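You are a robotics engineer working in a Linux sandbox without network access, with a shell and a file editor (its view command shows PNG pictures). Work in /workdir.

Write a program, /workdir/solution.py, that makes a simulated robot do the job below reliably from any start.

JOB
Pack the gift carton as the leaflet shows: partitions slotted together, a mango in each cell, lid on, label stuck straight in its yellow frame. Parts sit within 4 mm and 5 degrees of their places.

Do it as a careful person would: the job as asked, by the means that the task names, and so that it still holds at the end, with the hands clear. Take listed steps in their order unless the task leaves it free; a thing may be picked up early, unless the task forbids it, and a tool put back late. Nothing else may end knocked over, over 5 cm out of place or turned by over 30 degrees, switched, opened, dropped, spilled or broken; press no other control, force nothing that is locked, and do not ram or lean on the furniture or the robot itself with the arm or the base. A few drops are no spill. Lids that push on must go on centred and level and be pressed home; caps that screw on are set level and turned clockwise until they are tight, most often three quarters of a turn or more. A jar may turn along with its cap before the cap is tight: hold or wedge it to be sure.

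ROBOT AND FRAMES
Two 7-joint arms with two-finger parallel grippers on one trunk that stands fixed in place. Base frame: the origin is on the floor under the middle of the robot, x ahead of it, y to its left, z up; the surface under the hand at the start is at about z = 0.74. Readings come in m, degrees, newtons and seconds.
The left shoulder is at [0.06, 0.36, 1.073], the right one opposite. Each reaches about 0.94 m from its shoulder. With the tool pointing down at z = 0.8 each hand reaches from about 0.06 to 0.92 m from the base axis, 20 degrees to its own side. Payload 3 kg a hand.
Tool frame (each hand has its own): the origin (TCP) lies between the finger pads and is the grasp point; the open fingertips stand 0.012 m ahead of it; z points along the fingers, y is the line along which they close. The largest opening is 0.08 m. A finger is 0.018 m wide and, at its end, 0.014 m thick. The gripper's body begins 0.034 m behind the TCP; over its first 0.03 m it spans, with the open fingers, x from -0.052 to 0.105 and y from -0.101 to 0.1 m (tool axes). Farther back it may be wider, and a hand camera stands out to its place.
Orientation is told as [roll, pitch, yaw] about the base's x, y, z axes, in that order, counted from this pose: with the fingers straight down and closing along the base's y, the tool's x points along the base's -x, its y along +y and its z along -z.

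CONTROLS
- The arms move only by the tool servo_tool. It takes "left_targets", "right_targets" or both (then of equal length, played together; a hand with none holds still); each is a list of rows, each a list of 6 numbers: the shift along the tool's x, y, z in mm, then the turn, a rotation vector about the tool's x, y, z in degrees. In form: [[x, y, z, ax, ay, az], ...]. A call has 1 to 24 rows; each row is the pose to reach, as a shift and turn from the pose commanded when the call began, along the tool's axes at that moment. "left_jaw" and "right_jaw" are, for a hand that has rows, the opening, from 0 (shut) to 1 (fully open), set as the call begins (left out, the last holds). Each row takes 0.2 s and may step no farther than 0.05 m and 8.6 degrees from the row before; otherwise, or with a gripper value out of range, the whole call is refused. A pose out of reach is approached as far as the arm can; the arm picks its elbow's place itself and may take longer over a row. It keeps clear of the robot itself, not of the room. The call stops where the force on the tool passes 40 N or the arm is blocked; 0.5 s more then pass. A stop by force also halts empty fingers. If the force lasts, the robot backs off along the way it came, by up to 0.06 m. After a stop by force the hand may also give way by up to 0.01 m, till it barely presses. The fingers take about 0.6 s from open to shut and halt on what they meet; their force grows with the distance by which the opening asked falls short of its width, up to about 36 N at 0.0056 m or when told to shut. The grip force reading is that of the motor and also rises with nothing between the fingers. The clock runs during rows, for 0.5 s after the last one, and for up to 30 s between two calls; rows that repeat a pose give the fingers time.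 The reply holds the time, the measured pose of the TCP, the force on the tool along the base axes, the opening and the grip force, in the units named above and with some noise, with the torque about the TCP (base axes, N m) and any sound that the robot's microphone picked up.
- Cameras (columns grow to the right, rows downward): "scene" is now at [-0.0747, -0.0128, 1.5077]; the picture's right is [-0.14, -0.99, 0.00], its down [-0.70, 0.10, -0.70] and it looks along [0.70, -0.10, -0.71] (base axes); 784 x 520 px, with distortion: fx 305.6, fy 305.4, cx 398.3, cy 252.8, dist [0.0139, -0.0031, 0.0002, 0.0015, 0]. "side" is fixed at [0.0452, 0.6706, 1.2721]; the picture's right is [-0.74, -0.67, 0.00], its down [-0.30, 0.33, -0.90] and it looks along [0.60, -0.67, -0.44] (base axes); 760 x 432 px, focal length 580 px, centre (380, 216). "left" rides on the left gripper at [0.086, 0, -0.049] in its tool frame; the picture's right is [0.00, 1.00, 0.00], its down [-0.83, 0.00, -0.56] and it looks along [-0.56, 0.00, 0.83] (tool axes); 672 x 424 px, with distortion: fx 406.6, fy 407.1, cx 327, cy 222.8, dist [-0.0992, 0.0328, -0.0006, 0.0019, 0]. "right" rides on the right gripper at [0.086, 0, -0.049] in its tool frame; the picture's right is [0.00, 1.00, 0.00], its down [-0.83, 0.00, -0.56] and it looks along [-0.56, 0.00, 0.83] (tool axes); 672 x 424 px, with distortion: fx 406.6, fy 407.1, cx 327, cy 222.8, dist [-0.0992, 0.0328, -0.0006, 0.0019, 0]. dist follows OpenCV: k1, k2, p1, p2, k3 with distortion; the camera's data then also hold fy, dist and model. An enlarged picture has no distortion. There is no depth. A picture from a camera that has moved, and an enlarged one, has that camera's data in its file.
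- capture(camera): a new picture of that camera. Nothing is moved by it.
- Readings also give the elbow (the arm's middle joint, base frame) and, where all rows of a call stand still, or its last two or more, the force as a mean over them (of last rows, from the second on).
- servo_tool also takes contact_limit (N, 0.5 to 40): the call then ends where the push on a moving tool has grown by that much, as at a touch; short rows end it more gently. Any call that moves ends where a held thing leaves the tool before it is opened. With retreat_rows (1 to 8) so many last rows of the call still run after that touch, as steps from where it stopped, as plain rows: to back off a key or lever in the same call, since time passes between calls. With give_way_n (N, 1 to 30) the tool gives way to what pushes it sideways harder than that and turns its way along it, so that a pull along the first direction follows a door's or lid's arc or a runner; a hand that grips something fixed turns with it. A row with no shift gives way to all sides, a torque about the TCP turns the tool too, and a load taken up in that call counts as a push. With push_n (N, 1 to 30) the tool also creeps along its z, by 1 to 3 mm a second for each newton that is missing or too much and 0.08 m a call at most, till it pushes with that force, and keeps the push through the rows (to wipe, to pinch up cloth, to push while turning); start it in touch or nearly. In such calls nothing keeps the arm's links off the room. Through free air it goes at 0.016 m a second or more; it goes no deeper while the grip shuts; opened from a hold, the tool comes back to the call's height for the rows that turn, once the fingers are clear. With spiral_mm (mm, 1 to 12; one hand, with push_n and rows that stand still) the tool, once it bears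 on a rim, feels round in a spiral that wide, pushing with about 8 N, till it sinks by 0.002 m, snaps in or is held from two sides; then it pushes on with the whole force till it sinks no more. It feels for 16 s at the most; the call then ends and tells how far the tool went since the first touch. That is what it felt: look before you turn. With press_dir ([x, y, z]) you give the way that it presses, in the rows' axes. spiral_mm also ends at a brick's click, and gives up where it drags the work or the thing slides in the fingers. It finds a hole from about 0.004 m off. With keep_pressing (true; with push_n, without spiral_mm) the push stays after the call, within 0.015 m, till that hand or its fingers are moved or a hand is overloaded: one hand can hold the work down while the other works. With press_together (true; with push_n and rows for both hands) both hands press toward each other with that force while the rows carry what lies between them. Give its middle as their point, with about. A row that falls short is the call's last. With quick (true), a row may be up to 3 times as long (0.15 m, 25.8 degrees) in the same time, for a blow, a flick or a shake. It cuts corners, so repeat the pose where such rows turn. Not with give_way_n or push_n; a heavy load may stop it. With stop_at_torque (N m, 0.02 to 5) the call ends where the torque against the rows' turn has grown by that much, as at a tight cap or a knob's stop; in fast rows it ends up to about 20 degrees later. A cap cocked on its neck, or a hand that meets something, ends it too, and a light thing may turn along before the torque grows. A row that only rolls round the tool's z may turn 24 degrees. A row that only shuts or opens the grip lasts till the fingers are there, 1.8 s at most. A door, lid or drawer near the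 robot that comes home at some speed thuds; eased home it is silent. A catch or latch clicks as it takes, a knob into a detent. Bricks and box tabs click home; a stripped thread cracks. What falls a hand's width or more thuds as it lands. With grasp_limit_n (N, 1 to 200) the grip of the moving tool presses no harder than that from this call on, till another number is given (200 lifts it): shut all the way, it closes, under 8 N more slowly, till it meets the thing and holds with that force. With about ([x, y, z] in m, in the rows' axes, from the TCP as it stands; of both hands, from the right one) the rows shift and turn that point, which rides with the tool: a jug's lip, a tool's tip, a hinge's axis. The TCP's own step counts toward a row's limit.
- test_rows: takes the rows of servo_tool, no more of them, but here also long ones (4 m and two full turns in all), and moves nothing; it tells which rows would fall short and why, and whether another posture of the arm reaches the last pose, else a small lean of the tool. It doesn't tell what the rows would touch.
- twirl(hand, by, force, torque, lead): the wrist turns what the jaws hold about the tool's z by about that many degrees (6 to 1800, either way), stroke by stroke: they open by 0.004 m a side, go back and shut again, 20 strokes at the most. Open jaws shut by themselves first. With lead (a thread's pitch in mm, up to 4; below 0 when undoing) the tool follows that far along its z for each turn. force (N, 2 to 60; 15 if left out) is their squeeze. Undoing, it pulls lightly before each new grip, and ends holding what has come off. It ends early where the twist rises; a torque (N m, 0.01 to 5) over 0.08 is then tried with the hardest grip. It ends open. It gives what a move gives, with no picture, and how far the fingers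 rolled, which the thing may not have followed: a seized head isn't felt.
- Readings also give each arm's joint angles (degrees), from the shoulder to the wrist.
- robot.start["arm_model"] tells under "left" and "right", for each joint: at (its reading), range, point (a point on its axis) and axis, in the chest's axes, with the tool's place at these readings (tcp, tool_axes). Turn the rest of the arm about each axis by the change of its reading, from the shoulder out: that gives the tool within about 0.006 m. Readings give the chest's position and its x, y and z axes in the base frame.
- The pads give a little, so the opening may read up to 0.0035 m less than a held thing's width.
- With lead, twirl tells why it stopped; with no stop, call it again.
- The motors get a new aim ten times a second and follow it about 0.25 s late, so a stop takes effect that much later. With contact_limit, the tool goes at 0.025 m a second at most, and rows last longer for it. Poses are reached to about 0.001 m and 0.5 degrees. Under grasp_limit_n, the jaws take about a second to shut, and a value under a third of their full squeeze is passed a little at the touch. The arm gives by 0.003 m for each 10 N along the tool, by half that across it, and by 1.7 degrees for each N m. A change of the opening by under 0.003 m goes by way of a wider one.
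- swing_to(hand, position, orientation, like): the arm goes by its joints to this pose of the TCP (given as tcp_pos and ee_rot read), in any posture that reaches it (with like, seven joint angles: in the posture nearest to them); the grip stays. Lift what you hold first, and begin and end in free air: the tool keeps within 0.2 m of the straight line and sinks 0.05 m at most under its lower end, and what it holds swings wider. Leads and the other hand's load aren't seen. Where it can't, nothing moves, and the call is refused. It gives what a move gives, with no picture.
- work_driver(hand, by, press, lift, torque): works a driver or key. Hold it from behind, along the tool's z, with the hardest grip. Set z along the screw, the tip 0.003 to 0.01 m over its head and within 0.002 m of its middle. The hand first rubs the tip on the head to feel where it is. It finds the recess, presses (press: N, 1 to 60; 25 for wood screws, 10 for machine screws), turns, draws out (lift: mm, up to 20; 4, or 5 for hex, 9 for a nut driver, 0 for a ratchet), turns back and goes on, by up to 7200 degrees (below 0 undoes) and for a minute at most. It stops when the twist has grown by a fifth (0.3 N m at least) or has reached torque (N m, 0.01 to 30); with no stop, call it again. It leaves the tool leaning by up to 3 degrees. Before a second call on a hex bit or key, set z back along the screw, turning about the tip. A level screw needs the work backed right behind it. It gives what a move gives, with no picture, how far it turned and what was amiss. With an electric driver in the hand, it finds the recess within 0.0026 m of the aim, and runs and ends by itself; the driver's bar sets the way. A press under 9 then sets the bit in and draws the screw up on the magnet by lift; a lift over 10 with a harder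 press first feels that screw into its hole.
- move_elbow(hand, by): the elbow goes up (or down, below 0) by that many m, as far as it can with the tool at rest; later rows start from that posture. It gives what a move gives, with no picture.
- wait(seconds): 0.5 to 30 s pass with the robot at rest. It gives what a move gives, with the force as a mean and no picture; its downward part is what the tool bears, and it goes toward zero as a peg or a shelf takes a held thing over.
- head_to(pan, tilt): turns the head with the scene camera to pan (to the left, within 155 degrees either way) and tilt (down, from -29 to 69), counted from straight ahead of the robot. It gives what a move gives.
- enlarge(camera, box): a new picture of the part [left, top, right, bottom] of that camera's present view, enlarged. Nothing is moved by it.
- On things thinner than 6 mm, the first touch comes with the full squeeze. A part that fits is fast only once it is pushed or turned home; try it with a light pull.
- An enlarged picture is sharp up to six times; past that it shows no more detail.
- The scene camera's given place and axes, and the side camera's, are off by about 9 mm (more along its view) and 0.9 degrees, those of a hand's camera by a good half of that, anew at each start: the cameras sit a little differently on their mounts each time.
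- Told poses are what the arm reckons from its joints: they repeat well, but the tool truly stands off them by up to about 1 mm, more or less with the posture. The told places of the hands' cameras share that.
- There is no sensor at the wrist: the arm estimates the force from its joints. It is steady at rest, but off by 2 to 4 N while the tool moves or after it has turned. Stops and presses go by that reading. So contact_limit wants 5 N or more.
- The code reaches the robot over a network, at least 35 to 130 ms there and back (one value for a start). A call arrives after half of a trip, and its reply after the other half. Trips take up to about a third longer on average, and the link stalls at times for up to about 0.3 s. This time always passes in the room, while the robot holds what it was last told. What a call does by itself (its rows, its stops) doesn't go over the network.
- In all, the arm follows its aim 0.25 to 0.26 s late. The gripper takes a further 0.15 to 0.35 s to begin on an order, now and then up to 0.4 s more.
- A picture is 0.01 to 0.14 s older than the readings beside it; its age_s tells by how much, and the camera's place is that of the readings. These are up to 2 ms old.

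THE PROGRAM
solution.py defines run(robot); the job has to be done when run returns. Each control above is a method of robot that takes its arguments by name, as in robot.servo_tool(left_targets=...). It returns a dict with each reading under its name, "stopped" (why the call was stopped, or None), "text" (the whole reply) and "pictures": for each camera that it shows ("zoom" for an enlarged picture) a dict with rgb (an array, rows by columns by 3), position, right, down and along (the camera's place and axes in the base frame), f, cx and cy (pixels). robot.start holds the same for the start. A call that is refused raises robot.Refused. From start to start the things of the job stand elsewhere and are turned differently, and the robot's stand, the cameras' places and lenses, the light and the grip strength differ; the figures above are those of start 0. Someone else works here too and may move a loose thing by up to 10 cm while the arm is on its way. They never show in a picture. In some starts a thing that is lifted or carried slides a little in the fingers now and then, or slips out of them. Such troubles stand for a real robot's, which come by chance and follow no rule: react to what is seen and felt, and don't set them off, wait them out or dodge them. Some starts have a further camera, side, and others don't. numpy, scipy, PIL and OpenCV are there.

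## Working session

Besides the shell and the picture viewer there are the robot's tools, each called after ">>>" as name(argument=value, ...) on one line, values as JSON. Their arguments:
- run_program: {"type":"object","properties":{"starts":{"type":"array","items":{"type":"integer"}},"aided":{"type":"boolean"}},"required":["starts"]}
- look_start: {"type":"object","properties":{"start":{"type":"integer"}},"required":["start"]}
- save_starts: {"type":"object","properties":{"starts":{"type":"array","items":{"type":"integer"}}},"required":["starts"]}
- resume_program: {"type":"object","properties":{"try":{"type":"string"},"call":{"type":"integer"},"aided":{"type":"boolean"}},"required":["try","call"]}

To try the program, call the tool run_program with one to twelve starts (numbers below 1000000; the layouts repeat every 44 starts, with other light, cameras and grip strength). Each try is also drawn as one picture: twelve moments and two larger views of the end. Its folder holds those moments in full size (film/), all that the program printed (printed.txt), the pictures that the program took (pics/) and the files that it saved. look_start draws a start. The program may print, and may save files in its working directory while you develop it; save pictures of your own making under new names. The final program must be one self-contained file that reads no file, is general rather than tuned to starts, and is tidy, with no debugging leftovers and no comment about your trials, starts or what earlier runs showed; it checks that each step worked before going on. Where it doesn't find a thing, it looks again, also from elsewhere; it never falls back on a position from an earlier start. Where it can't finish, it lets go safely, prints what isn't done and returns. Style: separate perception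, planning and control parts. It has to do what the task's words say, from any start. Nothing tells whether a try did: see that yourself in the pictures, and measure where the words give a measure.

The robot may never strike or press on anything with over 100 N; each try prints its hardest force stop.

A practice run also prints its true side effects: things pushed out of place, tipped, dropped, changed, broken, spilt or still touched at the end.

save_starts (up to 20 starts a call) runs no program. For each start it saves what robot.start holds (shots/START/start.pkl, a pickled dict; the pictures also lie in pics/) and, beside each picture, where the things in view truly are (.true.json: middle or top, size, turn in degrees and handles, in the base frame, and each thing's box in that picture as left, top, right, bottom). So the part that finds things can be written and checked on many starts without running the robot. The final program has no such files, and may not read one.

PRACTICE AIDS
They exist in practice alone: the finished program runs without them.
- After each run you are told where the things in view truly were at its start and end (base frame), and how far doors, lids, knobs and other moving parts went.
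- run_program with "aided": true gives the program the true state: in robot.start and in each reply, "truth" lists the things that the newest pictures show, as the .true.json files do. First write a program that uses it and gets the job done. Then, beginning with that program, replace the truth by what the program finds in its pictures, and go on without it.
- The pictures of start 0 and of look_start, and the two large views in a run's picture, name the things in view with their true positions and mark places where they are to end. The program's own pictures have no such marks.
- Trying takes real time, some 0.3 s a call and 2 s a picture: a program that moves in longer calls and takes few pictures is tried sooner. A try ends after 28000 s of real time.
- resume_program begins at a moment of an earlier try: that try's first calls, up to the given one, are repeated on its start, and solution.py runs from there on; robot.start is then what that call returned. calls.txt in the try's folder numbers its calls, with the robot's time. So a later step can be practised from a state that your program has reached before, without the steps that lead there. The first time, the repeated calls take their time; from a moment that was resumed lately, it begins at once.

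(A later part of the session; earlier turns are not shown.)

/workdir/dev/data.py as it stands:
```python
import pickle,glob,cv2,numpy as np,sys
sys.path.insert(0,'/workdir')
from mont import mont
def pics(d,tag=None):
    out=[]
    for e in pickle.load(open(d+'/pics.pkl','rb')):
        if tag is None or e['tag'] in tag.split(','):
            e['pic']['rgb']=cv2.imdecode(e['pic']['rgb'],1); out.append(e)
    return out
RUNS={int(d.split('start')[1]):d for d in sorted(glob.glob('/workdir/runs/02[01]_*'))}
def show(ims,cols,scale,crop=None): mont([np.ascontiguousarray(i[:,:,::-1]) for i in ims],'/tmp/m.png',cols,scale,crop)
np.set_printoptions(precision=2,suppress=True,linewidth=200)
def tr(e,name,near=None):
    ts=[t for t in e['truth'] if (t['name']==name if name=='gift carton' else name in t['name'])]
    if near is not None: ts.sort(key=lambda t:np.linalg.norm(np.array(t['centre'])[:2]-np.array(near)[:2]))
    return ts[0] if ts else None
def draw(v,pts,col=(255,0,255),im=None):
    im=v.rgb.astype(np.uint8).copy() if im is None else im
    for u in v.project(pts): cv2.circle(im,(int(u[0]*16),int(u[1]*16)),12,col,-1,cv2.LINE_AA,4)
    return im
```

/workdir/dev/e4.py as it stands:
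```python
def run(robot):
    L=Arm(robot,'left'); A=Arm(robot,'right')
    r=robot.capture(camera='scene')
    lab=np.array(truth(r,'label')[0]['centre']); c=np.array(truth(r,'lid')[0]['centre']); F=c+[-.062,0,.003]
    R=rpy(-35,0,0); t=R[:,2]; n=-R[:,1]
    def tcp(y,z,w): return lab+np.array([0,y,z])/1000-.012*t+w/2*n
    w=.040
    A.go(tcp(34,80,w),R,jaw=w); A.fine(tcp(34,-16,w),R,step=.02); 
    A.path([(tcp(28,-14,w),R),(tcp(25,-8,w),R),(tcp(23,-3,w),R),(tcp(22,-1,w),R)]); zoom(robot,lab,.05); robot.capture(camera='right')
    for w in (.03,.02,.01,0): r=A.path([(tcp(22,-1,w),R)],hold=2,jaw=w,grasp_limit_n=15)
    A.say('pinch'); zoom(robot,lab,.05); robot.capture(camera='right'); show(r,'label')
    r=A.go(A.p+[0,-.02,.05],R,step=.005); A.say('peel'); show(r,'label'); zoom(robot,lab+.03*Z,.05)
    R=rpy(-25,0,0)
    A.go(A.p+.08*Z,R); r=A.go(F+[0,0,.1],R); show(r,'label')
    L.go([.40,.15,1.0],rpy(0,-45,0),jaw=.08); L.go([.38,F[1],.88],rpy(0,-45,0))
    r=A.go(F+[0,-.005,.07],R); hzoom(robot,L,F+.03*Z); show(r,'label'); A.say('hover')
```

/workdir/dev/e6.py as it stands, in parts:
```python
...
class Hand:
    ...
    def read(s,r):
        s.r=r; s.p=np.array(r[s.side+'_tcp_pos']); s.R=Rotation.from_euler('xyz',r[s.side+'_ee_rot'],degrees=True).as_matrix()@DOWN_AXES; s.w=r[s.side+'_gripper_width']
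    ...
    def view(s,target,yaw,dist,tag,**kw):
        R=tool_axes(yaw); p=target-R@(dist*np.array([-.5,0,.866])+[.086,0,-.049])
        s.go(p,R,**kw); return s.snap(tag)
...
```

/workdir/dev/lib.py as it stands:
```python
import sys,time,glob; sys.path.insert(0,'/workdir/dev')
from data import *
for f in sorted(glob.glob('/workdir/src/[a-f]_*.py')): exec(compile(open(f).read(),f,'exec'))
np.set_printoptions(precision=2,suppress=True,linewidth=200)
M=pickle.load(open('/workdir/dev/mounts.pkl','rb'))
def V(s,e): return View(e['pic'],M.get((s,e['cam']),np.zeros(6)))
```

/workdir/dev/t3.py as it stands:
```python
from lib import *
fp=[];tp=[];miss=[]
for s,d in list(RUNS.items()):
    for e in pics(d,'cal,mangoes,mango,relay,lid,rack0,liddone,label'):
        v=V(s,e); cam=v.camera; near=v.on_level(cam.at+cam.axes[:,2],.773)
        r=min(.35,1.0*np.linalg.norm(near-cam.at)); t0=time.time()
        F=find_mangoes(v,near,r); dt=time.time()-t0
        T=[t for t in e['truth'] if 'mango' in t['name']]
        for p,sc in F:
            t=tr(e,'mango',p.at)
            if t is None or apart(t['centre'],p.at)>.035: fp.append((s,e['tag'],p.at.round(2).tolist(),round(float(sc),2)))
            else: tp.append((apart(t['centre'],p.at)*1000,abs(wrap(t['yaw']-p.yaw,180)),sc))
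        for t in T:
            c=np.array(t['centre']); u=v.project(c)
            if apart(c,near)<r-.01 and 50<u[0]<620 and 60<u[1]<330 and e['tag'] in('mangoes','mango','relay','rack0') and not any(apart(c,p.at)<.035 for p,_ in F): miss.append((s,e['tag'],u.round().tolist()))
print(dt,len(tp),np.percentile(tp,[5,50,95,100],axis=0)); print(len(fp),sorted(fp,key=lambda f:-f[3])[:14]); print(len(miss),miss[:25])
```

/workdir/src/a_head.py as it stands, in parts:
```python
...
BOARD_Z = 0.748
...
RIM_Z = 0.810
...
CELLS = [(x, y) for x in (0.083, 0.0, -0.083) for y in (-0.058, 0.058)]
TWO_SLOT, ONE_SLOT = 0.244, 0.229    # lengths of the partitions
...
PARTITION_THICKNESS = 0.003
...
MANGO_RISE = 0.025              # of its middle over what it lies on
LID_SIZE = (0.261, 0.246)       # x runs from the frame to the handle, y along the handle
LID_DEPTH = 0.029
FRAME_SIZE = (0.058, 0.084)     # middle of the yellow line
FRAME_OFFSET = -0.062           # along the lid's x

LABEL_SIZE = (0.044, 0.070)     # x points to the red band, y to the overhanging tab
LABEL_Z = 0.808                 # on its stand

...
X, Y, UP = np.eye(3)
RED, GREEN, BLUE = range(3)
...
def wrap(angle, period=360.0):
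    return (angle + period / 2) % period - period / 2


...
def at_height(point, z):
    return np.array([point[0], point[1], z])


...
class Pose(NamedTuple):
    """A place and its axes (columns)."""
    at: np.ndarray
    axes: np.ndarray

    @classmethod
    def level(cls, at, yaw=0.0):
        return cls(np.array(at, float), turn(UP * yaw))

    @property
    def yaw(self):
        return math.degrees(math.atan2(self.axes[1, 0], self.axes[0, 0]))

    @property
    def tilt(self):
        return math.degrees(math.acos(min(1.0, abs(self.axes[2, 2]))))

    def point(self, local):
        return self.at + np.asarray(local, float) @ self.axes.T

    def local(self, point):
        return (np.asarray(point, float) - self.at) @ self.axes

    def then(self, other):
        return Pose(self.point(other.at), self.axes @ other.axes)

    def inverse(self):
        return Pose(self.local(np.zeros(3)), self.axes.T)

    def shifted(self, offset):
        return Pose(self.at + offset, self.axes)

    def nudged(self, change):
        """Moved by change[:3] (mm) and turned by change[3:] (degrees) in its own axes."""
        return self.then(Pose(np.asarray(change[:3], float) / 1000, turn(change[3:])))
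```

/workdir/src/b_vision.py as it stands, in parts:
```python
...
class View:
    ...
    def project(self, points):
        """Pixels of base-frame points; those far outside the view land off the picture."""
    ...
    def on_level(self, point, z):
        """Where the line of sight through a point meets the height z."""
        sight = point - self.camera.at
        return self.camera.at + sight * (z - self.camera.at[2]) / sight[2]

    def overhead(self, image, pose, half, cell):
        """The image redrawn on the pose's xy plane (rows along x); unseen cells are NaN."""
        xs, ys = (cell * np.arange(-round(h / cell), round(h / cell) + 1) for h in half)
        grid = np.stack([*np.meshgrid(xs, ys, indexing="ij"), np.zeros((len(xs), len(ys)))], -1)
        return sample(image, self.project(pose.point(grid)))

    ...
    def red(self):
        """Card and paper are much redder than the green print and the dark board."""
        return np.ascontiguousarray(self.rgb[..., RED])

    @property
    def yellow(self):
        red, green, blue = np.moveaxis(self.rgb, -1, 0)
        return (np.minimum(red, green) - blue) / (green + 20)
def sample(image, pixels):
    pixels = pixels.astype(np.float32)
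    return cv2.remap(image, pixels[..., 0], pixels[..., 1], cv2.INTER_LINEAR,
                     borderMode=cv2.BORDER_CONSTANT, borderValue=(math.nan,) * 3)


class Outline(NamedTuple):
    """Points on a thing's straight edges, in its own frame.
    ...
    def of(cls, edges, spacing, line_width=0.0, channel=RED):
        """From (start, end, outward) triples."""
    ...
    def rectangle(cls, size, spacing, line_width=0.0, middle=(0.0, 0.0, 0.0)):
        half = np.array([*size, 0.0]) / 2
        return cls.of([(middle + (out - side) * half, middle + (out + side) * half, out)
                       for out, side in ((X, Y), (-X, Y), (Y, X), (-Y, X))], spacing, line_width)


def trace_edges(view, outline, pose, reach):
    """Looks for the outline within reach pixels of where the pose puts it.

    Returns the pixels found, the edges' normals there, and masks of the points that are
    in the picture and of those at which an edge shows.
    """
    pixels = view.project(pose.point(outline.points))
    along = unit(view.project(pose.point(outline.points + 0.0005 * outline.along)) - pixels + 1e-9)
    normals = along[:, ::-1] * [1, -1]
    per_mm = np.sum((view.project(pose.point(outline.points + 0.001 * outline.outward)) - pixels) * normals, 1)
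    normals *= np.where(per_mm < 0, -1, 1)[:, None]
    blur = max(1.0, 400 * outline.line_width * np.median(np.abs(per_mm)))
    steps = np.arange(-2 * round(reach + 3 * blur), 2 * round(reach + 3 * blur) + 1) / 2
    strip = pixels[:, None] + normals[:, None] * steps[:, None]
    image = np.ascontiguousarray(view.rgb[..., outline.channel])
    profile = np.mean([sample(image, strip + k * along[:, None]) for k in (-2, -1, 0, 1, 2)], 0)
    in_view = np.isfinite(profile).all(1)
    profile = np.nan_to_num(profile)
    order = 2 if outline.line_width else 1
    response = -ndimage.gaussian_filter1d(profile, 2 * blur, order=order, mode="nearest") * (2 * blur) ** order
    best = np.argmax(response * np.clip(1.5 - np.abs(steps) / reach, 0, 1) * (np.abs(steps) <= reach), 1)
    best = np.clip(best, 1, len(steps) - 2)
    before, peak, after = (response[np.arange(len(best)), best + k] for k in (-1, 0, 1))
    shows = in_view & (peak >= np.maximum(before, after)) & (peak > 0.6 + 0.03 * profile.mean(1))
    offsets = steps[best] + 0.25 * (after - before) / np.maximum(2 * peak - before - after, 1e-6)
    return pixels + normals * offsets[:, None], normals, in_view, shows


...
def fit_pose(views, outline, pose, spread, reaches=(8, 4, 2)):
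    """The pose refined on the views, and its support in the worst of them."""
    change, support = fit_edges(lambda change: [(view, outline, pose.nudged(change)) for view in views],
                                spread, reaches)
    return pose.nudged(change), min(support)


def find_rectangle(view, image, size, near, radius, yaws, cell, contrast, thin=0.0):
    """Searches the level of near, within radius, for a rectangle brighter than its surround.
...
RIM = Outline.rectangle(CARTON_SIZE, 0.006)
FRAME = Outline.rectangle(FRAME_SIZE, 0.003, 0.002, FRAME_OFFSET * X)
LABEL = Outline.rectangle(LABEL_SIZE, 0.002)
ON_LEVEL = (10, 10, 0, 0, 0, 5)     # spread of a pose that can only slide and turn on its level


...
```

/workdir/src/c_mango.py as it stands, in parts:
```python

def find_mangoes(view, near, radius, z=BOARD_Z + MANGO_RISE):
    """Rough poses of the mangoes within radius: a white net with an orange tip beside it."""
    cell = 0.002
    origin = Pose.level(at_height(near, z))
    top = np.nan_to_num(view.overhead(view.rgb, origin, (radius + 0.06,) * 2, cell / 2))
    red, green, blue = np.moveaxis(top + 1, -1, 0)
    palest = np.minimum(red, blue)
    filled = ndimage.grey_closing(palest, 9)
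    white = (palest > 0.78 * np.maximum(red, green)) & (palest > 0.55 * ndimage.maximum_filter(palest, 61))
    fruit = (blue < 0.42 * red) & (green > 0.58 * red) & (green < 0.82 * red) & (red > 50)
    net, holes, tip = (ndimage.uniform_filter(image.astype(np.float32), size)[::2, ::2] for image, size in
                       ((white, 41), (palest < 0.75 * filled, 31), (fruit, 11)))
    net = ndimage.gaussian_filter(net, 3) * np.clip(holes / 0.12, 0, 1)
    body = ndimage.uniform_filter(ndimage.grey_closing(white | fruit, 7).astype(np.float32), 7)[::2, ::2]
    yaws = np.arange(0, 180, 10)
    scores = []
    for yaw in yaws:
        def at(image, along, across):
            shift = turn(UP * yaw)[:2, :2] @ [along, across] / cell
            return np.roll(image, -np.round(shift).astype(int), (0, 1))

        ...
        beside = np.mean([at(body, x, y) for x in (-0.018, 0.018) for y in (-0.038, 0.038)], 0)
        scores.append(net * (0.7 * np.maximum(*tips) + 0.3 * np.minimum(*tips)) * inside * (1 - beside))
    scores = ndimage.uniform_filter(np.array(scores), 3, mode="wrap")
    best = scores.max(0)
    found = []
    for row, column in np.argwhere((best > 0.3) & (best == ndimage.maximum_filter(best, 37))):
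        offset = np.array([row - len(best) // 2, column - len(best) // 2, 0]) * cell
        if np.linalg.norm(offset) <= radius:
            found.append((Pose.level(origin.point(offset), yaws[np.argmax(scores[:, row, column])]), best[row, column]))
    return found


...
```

View /tmp/m.png

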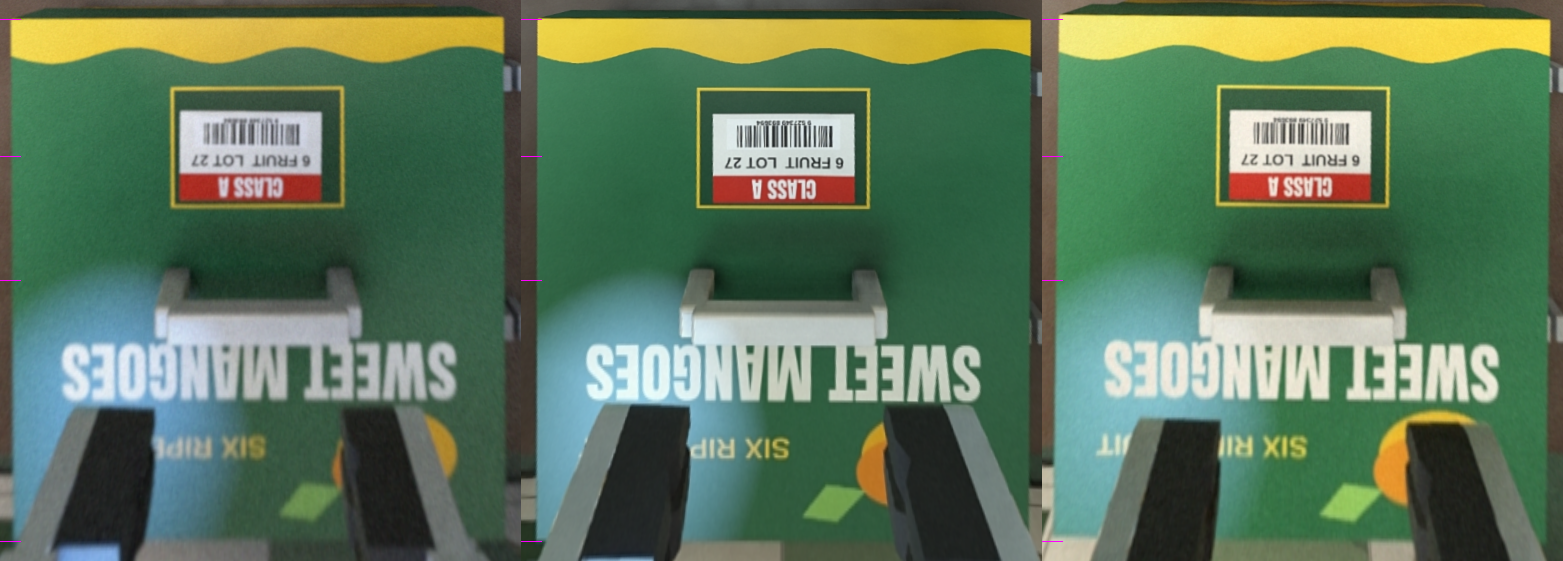

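```bash
cd /workdir; python -c "
import cv2
im=cv2.imread('runs/021_start1/film.png'); print(im.shape); h=im.shape[0]
cv2.imwrite('/tmp/m.png',im[h-560:])"; grep -n "062" dev/e4.py | head -3
```

```text
(1000, 1280, 3)
4:    lab=np.array(truth(r,'label')[0]['centre']); c=np.array(truth(r,'lid')[0]['centre']); F=c+[-.062,0,.003]
```

View /tmp/m.png

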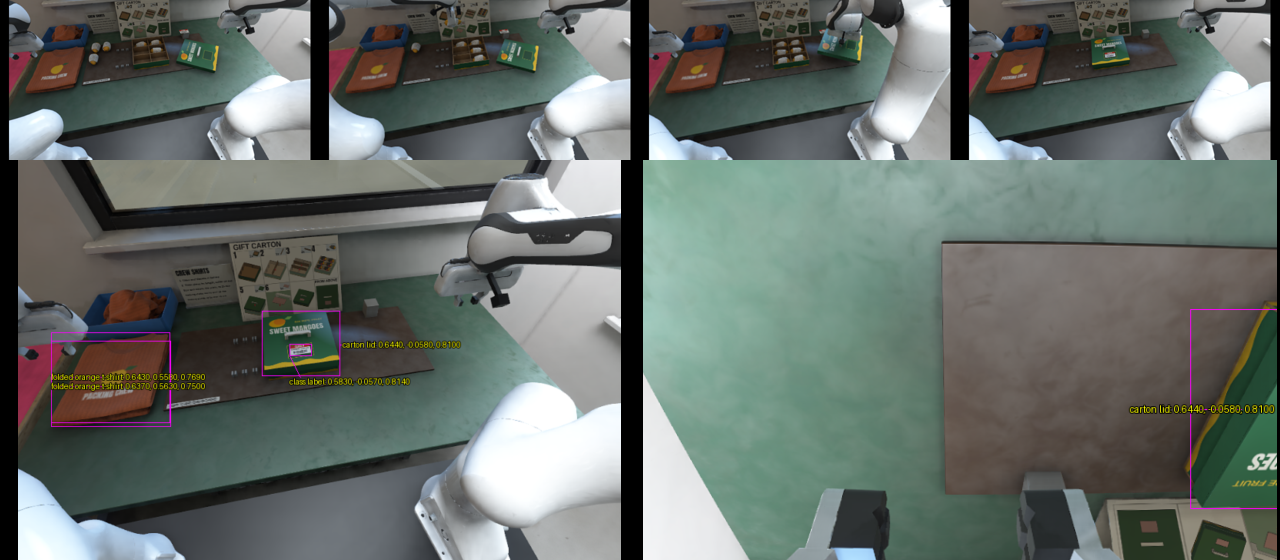

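```bash
cd /workdir; sed -i 's/^FRAME_SIZE = (0.058, 0.084)  /FRAME_SIZE = (0.0588, 0.0848)/; s/^FRAME_OFFSET = -0.062 /FRAME_OFFSET = -0.066 /' src/a_head.py
cat > src/e_lid.py <<'EOF'


def find_lid(view, near, radius, z=BOARD_Z + LID_DEPTH):
    """Pose of the middle of the lid's top, by its yellow frame and band; None if not seen."""
    frame, score = find_rectangle(view, ndimage.maximum_filter(np.log(view.red + 20), 2), FRAME_SIZE,
                                  at_height(near, z), radius, np.arange(0, 180, 4), 0.002, 0.25, 1.0)
    both = [frame.nudged([0, 0, 0, 0, 0, flip]).then(Pose.level(-FRAME_OFFSET * X)) for flip in (0, 180)]
    band = [[0.006 - LID_SIZE[0] / 2, y, 0] for y in np.linspace(-0.11, 0.11, 45) if abs(y) > 0.06]
    lights = [sample(view.red, view.project(lid.point([band]))) for lid in both]
    if score < 0.3 or any(np.isnan(light).all() for light in lights):
        return None
    lid = both[np.argmax([np.nanmedian(light) for light in lights])]
    lid, support = fit_pose([view], FRAME, lid, (10, 10, 15, 3, 3, 5), (6, 3, 2))
    return lid if support > 0.8 else None


def refine_lid(views, lid):
    lid, support = fit_pose(views, FRAME, lid, (10, 10, 10, 3, 3, 5), (12, 6, 3, 2))
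    return lid if support > 0.75 else None


def locate_held_lid(view, lid):
    """The lid in the fingers, where it can only have slid or tipped along the pads; None if unclear."""
    lid, support = fit_pose([view], FRAME, lid, (0.7, 5, 3, 3, 0.7, 0.5), (25, 12, 6, 3))
    return lid if support > 0.5 else None


def find_label(view, near, radius, z):
    """Pose of the label lying flat at about the height z; None if not seen."""
    rough, score = find_rectangle(view, ndimage.grey_closing(np.log(view.red + 20), 9), np.subtract(LABEL_SIZE, 0.002),
                                  at_height(near, z), radius, np.arange(0, 180, 3), 0.001, 0.3)
    label, support = fit_pose([view], LABEL, rough, (5, 5, 1, 0, 0, 3), (6, 3, 2))
    ends = [np.nanmedian(view.overhead(view.rgb, label.then(Pose.level(X * side * 0.017)), (0.003, 0.032), 0.001), (0, 1))
            for side in (1, -1)]
    redness = [1 - end[GREEN] / end[RED] for end in ends]
    return label if redness[0] > redness[1] else label.nudged([0, 0, 0, 0, 0, 180]), score, support, redness
EOF
cat > dev/t8.py <<'EOF'
from lib import *
rows=[];H=[];L=[]
for s,d in list(RUNS.items()):
    P=pics(d,'lid,lidhover,lidgrip,lidover,label,labeldone'); vs=[]
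    for e in P:
        t=tr(e,'lid'); v=V(s,e); cam=v.camera; near=v.on_level(cam.at+cam.axes[:,2],.777)
        if e['tag']=='lid': p=find_lid(v,near,.25); vs=[v]
        if e['tag']=='lidhover':
            p=refine_lid(vs+[v],p); rows.append([*(p.at-t['centre'])*1000,wrap(p.yaw-t['yaw']-90),p.tilt-t['tilt']])
        if e['tag'] in('lidgrip','lidover'):
            T=Pose(e['p'],e['R'])
            if e['tag']=='lidgrip': held=T.inverse().then(p)
            q=locate_held_lid(v,T.then(held))
            if q is None: print(s,e['tag'],'none'); continue
            held=T.inverse().then(q); H.append([e['tag']=='lidover',*(q.at-t['centre'])*1000,wrap(q.yaw-t['yaw']-90),q.tilt,t['tilt'],*held.at*1000])
        if e['tag'] in('label','labeldone'):
            t=tr(e,'label'); q,sc,sup,red=find_label(v,near if e['tag']=='labeldone' else np.add(t['centre'],.02),.06,t['centre'][2]); L.append([s,*(q.at-t['centre'])*1000,wrap(q.yaw-t['yaw']-90),sc,sup,*red])
print(np.percentile(rows,[0,10,50,90,100],axis=0)); print(np.array(H)); print(np.array(L))
EOF
python dev/t8.py
```

```text
Traceback (most recent call last):
  File "/workdir/dev/t8.py", line 9, in <module>
    p=refine_lid(vs+[v],p); rows.append([*(p.at-t['centre'])*1000,wrap(p.yaw-t['yaw']-90),p.tilt-t['tilt']])
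                                           ^^^^
AttributeError: 'NoneType' object has no attribute 'at'
```

```bash
cd /workdir; cat > dev/t9.py <<'EOF'
from lib import *
for s,d in list(RUNS.items()):
    P=pics(d,'lid,lidhover')
    if not P: continue
    v,w=V(s,P[0]),V(s,P[1]); t=tr(P[0],'lid'); p=find_lid(v,v.on_level(v.camera.at+v.camera.axes[:,2],.777),.25)
    if p is None: print(s,'none'); continue
    q,sup=fit_pose([w],FRAME,p,(10,10,10,3,3,5),(12,6,3,2)); r,s2=fit_pose([v,w],FRAME,p,(10,10,10,3,3,5),(12,6,3,2))
    print(s,(p.at-t['centre'])*1000,(q.at-t['centre'])*1000,round(sup,2),(r.at-t['centre'])*1000,round(s2,2),np.array([wrap(x.yaw-t['yaw']-90) for x in(p,q,r)]),np.array([x.tilt for x in(p,q,r)]),t['tilt'])
EOF
python dev/t9.py
```

```text
5 [-1.43 -1.38  2.69] [-0.32 -1.22  2.96] 1.0 [-0.67 -0.86  1.3 ] 0.73 [0.79 0.79 0.76] [0.41 0.32 1.  ] 0
0 [0.83 0.82 1.86] [0.56 0.98 2.74] 1.0 [0.45 0.83 3.13] 1.0 [-0.79 -0.95 -0.91] [2.19 2.36 2.15] 2
1 [-0.4  -0.1   2.53] [-0.29 -0.5   2.79] 1.0 [-0.32 -0.31  3.17] 1.0 [-0.22 -0.16 -0.2 ] [0.13 0.07 0.26] 0
11 [-1.17 -1.08  1.5 ] [-2.25 -2.5   1.89] 1.0 [-2.23 -2.45  2.14] 0.42 [1.03 0.99 0.97] [2.73 2.84 2.89] 3
15 [-0.78 -0.99  2.92] [-1.4  -0.91  3.46] 1.0 [-1.22 -1.13  4.09] 1.0 [-0.56 -0.49 -0.48] [0.31 0.12 0.17] 0
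2 [-1.68  0.04  3.58] [-2.04  0.25  3.62] 1.0 [-2.01  0.36  4.15] 1.0 [-0.47 -0.49 -0.51] [0.3  0.29 0.42] 0
24 [-0.62  0.2   2.6 ] [-1.25  0.2   2.68] 1.0 [-0.92 -0.09  3.68] 1.0 [-1.13 -1.05 -1.04] [2.43 2.23 2.28] 2
3 [-0.36 -0.93  3.58] [-0.32 -0.93  3.68] 1.0 [-0.42 -0.93  3.88] 1.0 [0.33 0.37 0.37] [0.15 0.1  0.15] 0
4 [-0.42  0.16  2.67] [-0.1   0.44  2.92] 1.0 [-0.33  0.41  3.42] 1.0 [0.18 0.13 0.16] [0.26 0.08 0.27] 0
6 [ 0.38 -0.61  2.28] [ 0.88 -0.75  1.76] 1.0 [ 0.63 -0.71  2.39] 1.0 [0.71 0.74 0.72] [2.54 2.73 2.48] 3
```

```bash
cd /workdir; sed -i 's/def refine_lid(views, lid):/def refine_lid(view, lid):/; s/lid, support = fit_pose(views, FRAME, lid, (10, 10, 10, 3, 3, 5), (12, 6, 3, 2))/lid, support = fit_pose([view], FRAME, lid, (10, 10, 10, 3, 3, 5), (12, 6, 3, 2))/' src/e_lid.py; sed -i 's/refine_lid(vs+\[v\],p)/refine_lid(v,p)/; s/print(np.percentile(rows,\[0,10,50,90,100\],axis=0)); //' dev/t8.py; python dev/t8.py
```

```text
11 lidover none
[[ 0.    0.14 -0.83  3.17  0.83  0.44  0.    1.16  0.1  16.44]
 [ 1.    0.35 -1.01  2.44  0.29  0.92  1.    1.63 -0.15 16.24]
 [ 0.    0.37  0.78  3.33 -0.97  2.13  2.    0.18  1.73 15.57]
 [ 1.    0.64  0.75  2.46 -0.87  2.29  2.    0.12  0.3  16.94]
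 [ 0.   -0.28 -0.69  2.46 -0.1   0.13  0.    0.65 -0.69 15.54]
 [ 1.   -1.11 -0.05  3.52 -0.03  0.36  0.   -0.06 -1.15 15.48]
 [ 0.   -1.61 -2.85  2.14  1.25  2.51  2.   -0.37 -3.1  16.47]
 [ 0.   -1.41 -1.02  2.29 -0.51  0.11  0.    0.66  1.17 16.01]
 [ 1.   -1.24 -1.05  2.56 -0.16  0.5   1.    0.2   1.1  16.73]
 [ 0.   -2.11  0.56  3.39 -0.43  0.24  0.    2.25 -0.57 15.31]
 [ 1.   -1.63  1.41  4.   -0.42  0.38  0.    2.28 -1.68 14.41]
 [ 0.   -1.98 -0.18  2.71 -0.88  2.24  2.    0.59  0.93 16.19]
 [ 1.   -0.99 -0.09  3.57 -0.89  2.74  2.    0.85  0.79 15.62]
 [ 0.   -0.23 -0.99  2.94  0.32  0.27  0.   -0.51 -1.61 14.45]
 [ 1.    1.3  -2.82  5.44  0.41  0.35  0.    2.85 -1.42 12.55]
 [ 0.   -0.04  0.24  2.27  0.14  0.13  0.   -0.91  0.79 15.92]
 [ 1.    0.51  0.69  1.91  0.05  0.34  0.   -1.99 -0.36 16.69]
 [ 0.    0.75 -0.98  2.67  0.69  2.68  3.   -0.17 -1.53 16.85]
 [ 1.   -1.51 -2.62  0.97  0.34  2.48  2.   -2.85 -1.27 18.83]]
[[   5.     -1.68   -2.12    1.39    0.73    0.86    0.94    0.71    0.03]
 [   5.     -1.83   -1.9     2.34    0.65    0.65    0.95    0.71   -0.01]
 [   0.      1.15    1.13    0.85   -0.26    0.95    0.95    0.65   -0.01]
 [   0.   -115.36  308.63   -0.14   -0.37    0.4     0.3    -0.09   -0.03]
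 [   1.     -0.32   -0.06    1.11    0.66    0.95    0.95    0.73   -0.02]
 [   1.     -1.6     0.08    1.46    0.02    0.88    0.96    0.7    -0.05]
 [  11.     -1.38   -2.23    1.01    1.45    0.76    0.87    0.62   -0.  ]
 [  11.     -3.39  -16.32   -0.36  112.61    0.36    0.24   -0.32   -0.54]
 [  15.     -1.23   -0.62    2.18   -0.12    0.72    0.75    0.66   -0.  ]
 [  15.     -1.4     0.27    1.38   -0.92    0.83    1.     -0.      0.66]
 [   2.     -1.73   -0.09    0.92    0.23    0.95    0.95    0.74    0.01]
 [   2.     -1.16   -0.05    0.47   -0.39    0.7     1.     -0.03    0.75]
 [  24.     -1.04    0.62    1.48   -0.04    0.75    0.88    0.7     0.01]
 [  24.     -1.67    0.83    1.54   -0.5     0.85    0.95    0.7     0.02]
 [   3.     -0.28   -0.95    1.72    0.45    0.87    0.93    0.64   -0.03]
 [   3.     -0.92   -0.75    1.62   -0.23    0.84    1.      0.69   -0.06]
 [   4.     -1.44    0.07    1.16   -2.65    0.7     0.46    0.59   -0.01]
 [   4.     -0.88    0.64    1.79   -0.14    0.9     0.93    0.66   -0.03]
 [   6.      0.69   -1.04    0.6     0.57    0.95    0.95    0.71    0.02]
 [   6.    104.89  -17.8    -3.32   -0.08    0.66    0.79   -0.02   -0.01]]
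```

```bash
cd /workdir; cat > dev/t9.py <<'EOF'
from lib import *
ims=[]
for s,d in list(RUNS.items()):
    for e in pics(d,'label'):
        v=V(s,e); t=tr(e,'label'); q=find_label(v,np.add(t['centre'],.02),.06,.808)[0]
        ims.append(draw(v,q.point(LABEL.points[::3]))[110:330,200:460])
for e in pics(RUNS[4],'labelabove,labelat,labelpinch,labelheld,labelover'): ims.append(cv2.resize(e['pic']['rgb'],None,fx=.52,fy=.52)[:220,45:305])
show(ims,5,1.2)
EOF
python dev/t9.py
```

```text
(no output)
```

View /tmp/m.png

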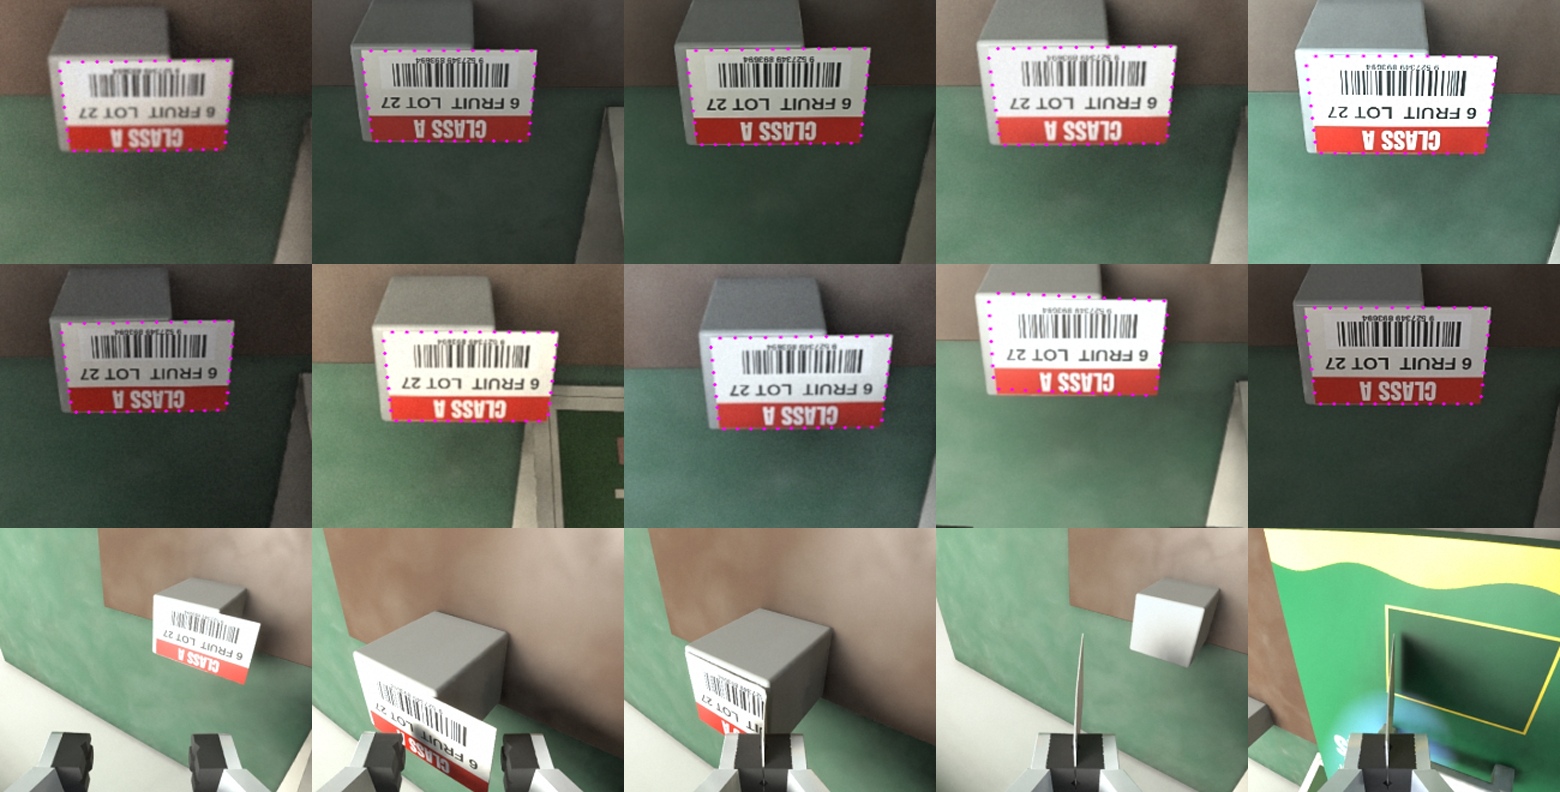

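```bash
cd /workdir; python - <<'EOF'
s=open('src/e_lid.py').read()
i=s.index('def find_label')
s=s[:i]+'''def find_label(view, near, radius, z, outline):
    """Pose of the label lying flat at the height z; None if not seen."""
    label, score = find_rectangle(view, ndimage.grey_closing(np.log(view.red + 20), 9), np.subtract(LABEL_SIZE, 0.002),
                                  at_height(near, z), radius, np.arange(0, 180, 3), 0.001, 0.3)
    ends = [np.median(np.nan_to_num(view.overhead(view.rgb, label.then(Pose.level(X * side * 0.016)),
                                                  (0.003, 0.03), 0.001)), (0, 1)) + 1 for side in (1, -1)]
    redness = [1 - end[GREEN] / end[RED] for end in ends]
    if score < 0.3 or max(redness) < 0.35 or min(redness) > 0.2:
        return None
    label = label.nudged([0, 0, 0, 0, 0, 180 * np.argmax(redness)])
    label, support = fit_pose([view], outline, label, (5, 5, 0, 0, 0, 3), (10, 5, 2))
    return label if support > 0.6 else None
'''
open('src/e_lid.py','w').write(s)
s=open('src/b_vision.py').read()
s=s.replace('''LABEL = Outline.rectangle(LABEL_SIZE, 0.002)
''','''LABEL = Outline.rectangle(LABEL_SIZE, 0.002)
LABEL_CLEAR_OF_STAND = LABEL.only((LABEL.points[:, 1] > 0.014) | (LABEL.outward[:, 0] > 0))
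''').replace('''

def trace_edges''','''
    def only(self, keep):
        return self._replace(points=self.points[keep], along=self.along[keep], outward=self.outward[keep])


def trace_edges''')
s=s.replace('''    @property
    def yellow(self):
        red, green, blue = np.moveaxis(self.rgb, -1, 0)
        return (np.minimum(red, green) - blue) / (green + 20)
''','').replace("[..., RED])\n\n\n\n","[..., RED])\n\n\n")
open('src/b_vision.py','w').write(s)
s=open('src/a_head.py').read()
s=s.replace("LABEL_Z = 0.808  ","LABEL_Z = 0.8085 ")
open('src/a_head.py','w').write(s)
s=open('src/d_partition.py').read()
s+='''

def stands_at(view, seat, length):
    """Whether the view shows a partition's top edge at its seat in the carton."""
    line = Outline.of([(-0.45 * length * X, 0.45 * length * X, Y)], 0.004, PARTITION_THICKNESS)
    pose, support = fit_pose([view], line, seat, (0, 2, 0, 0, 0, 1), (4, 2))
    return support, np.abs(seat.local(pose.point(line.points))[:, 1]).max()*1000
'''
open('src/d_partition.py','w').write(s)
s=open('src/c_mango.py').read()
s=s.replace('''    red, green, blue = np.moveaxis(top + 1, -1, 0)
    palest = np.minimum(red, blue)
''','''    palest = top.min(-1) + 1
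''').replace('''    white = (palest > 0.78 * np.maximum(red, green)) & (palest > 0.55 * ndimage.maximum_filter(palest, 61))
    fruit = (blue < 0.42 * red) & (green > 0.58 * red) & (green < 0.82 * red) & (red > 50)
''','''    white = is_grey(top) & (palest > 0.55 * ndimage.maximum_filter(palest, 61))
    fruit = is_orange(top)
''').replace('''

def find_mangoes''','''

def is_grey(colours):
    return colours.min(-1) > 0.76 * colours.max(-1)


def is_orange(colours):
    red, green, blue = np.moveaxis(colours, -1, 0)
    return (blue < 0.42 * red) & (green > 0.58 * red) & (green < 0.82 * red) & (red > 50)


def find_mangoes''')
s+='''

def holds_mango(view, cell):
    """Whether a net shows at the top of a cell."""
    top = view.overhead(view.rgb, cell.shifted(UP * (0.8 * MANGO_RISE)), (0.016, 0.022), 0.001)
    return is_grey(np.nan_to_num(top)).mean()
'''
open('src/c_mango.py','w').write(s)
EOF
cat > dev/t9.py <<'EOF'
from lib import *
A={0:[],1:[]};B={0:[],1:[]};L=[]
for s,d in list(RUNS.items()):
    for e in pics(d,'pdone1,pdone2,lcarton,cal,mdone,label,labeldone'):
        v=V(s,e); t=tr(e,'gift carton')
        if e['tag'][:3]=='lab':
            t=tr(e,'label'); q=find_label(v,np.add(t['centre'],.02),.06,.8085 if e['tag']=='label' else .8135,LABEL_CLEAR_OF_STAND if e['tag']=='label' else LABEL)
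            if q is None: print(s,e['tag'],'none')
            else: L.append([*(q.at-t['centre'])[:2]*1000,wrap(q.yaw-t['yaw']-90)])
            continue
        c,sup=fit_pose([v],RIM,Pose.level(at_height(t['centre'],RIM_Z),t['yaw']+90),ON_LEVEL)
        if e['tag']!='mdone':
          for x,yaw,n in((0,0,TWO_SLOT),(.0415,90,ONE_SLOT),(-.0415,90,ONE_SLOT)):
            seat=c.then(Pose.level([x,0,-.006],yaw)); there=e['tag']!='cal' and not(e['tag']=='pdone1' and x<0)
            A[there].append(stands_at(v,seat,n))
        if e['tag'] in('pdone2','lcarton'):
            for x,y in CELLS: B[e['tag']=='lcarton'].append(holds_mango(v,c.then(Pose.level([x,y,-.033]))))
for k in(0,1): print(np.percentile(A[k],[0,5,50,95,100],axis=0).T,np.percentile(B[k],[0,5,50,95,100]))
print(np.percentile(L,[0,50,100],axis=0))
EOF
python dev/t9.py; python dev/t3.py | cut -c1-300
```

```text
0 labeldone none
11 labeldone none
[[0.   0.   0.   0.1  0.12]
 [0.   0.   0.   1.1  1.8 ]] [0. 0. 0. 0. 0.]
[[0.93 0.93 1.   1.   1.  ]
 [0.08 0.17 0.5  0.85 0.91]] [0.92 0.95 0.99 1.   1.  ]
[[-1.41 -2.85 -0.99]
 [-0.17 -0.24  0.06]
 [ 3.39  1.11  1.42]]
0.615933895111084 472 [[ 2.    1.    0.41]
 [ 7.76  4.    0.61]
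 [18.87 18.    0.75]
 [33.13 34.    0.87]]
0 []
3 [(15, 'mango', [325.0, 135.0]), (15, 'mango', [326.0, 136.0]), (15, 'mango', [324.0, 133.0])]
```

```bash
cd /workdir; cat > dev/t9.py <<'EOF'
from lib import *
ims=[]
for e in pics(RUNS[15],'mango'):
    v=V(15,e); t=tr(e,'mango',e['p']); c=np.array(t['centre'])
    if not find_mangoes(v,c,.03):
        top=v.overhead(v.rgb,Pose.level(c),(.09,.09),.0005); p=top.min(-1)
        ims+=[top.clip(0,255).astype(np.uint8),np.dstack([is_orange(top),is_grey(top),p<.75*ndimage.grey_closing(p,18)]).astype(np.uint8)*255]
show(ims[:4],4,1)
EOF
python dev/t9.py 2>&1 | grep -v Warn
```

```text
  ims+=[top.clip(0,255).astype(np.uint8),np.dstack([is_orange(top),is_grey(top),p<.75*ndimage.grey_closing(p,18)]).astype(np.uint8)*255]
```

View /tmp/m.png

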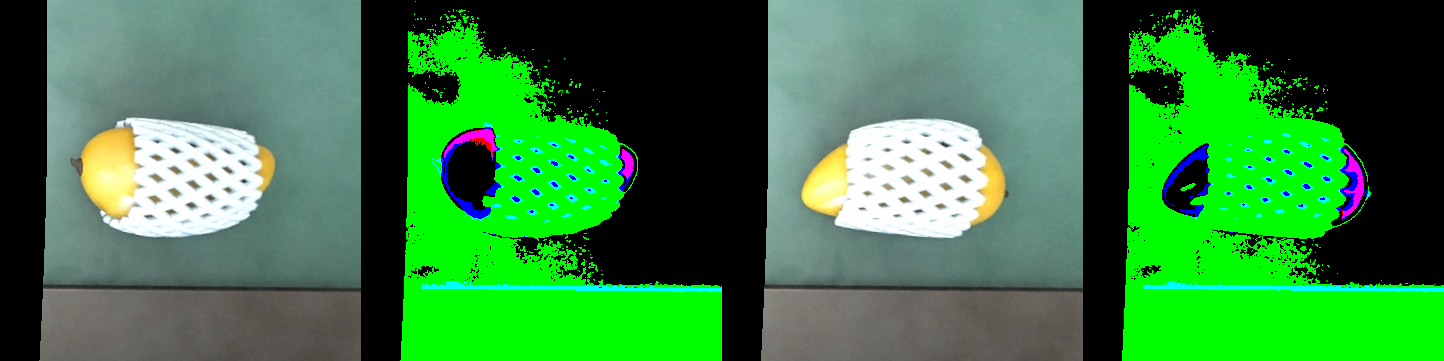

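```bash
cd /workdir; python - <<'EOF'
s=open('src/c_mango.py').read()
s=s.replace("return (blue < 0.42 * red) & (green > 0.58 * red) & (green < 0.82 * red) & (red > 50)","return (green - blue > 0.33 * red) & (green < 0.96 * red) & (red > 50)")
s=s.replace("(palest < 0.75 * filled, 31)","(palest < 0.8 * filled, 31)").replace("np.clip(holes / 0.12, 0, 1)","np.clip(holes / 0.1, 0, 1)").replace("palest > 0.55 * nd","palest > 0.62 * nd")
s=s.replace("return is_grey(np.nan_to_num(top)).mean()","return is_grey(np.nan_to_num(top)).mean() > 0.5")
s=s.replace("""            found.append((Pose.level(origin.point(offset), yaws[np.argmax(scores[:, row, column])]), best[row, column]))""","""            found.append((Pose.level(origin.point(offset), yaws[np.argmax(scores[:, row, column])]), best[row, column]))""")
open('src/c_mango.py','w').write(s)
s=open('src/d_partition.py').read()
s=s.replace("return support, np.abs(seat.local(pose.point(line.points))[:, 1]).max()*1000","return support > 0.6 and np.abs(seat.local(pose.point(line.points))[:, 1]).max() < 0.003")
open('src/d_partition.py','w').write(s)
EOF
python dev/t3.py | cut -c1-400
```

```text
0.5413236618041992 479 [[ 2.16  1.    0.44]
 [ 8.13  4.    0.59]
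 [18.95 18.    0.73]
 [31.2  32.    0.83]]
0 []
0 []
```

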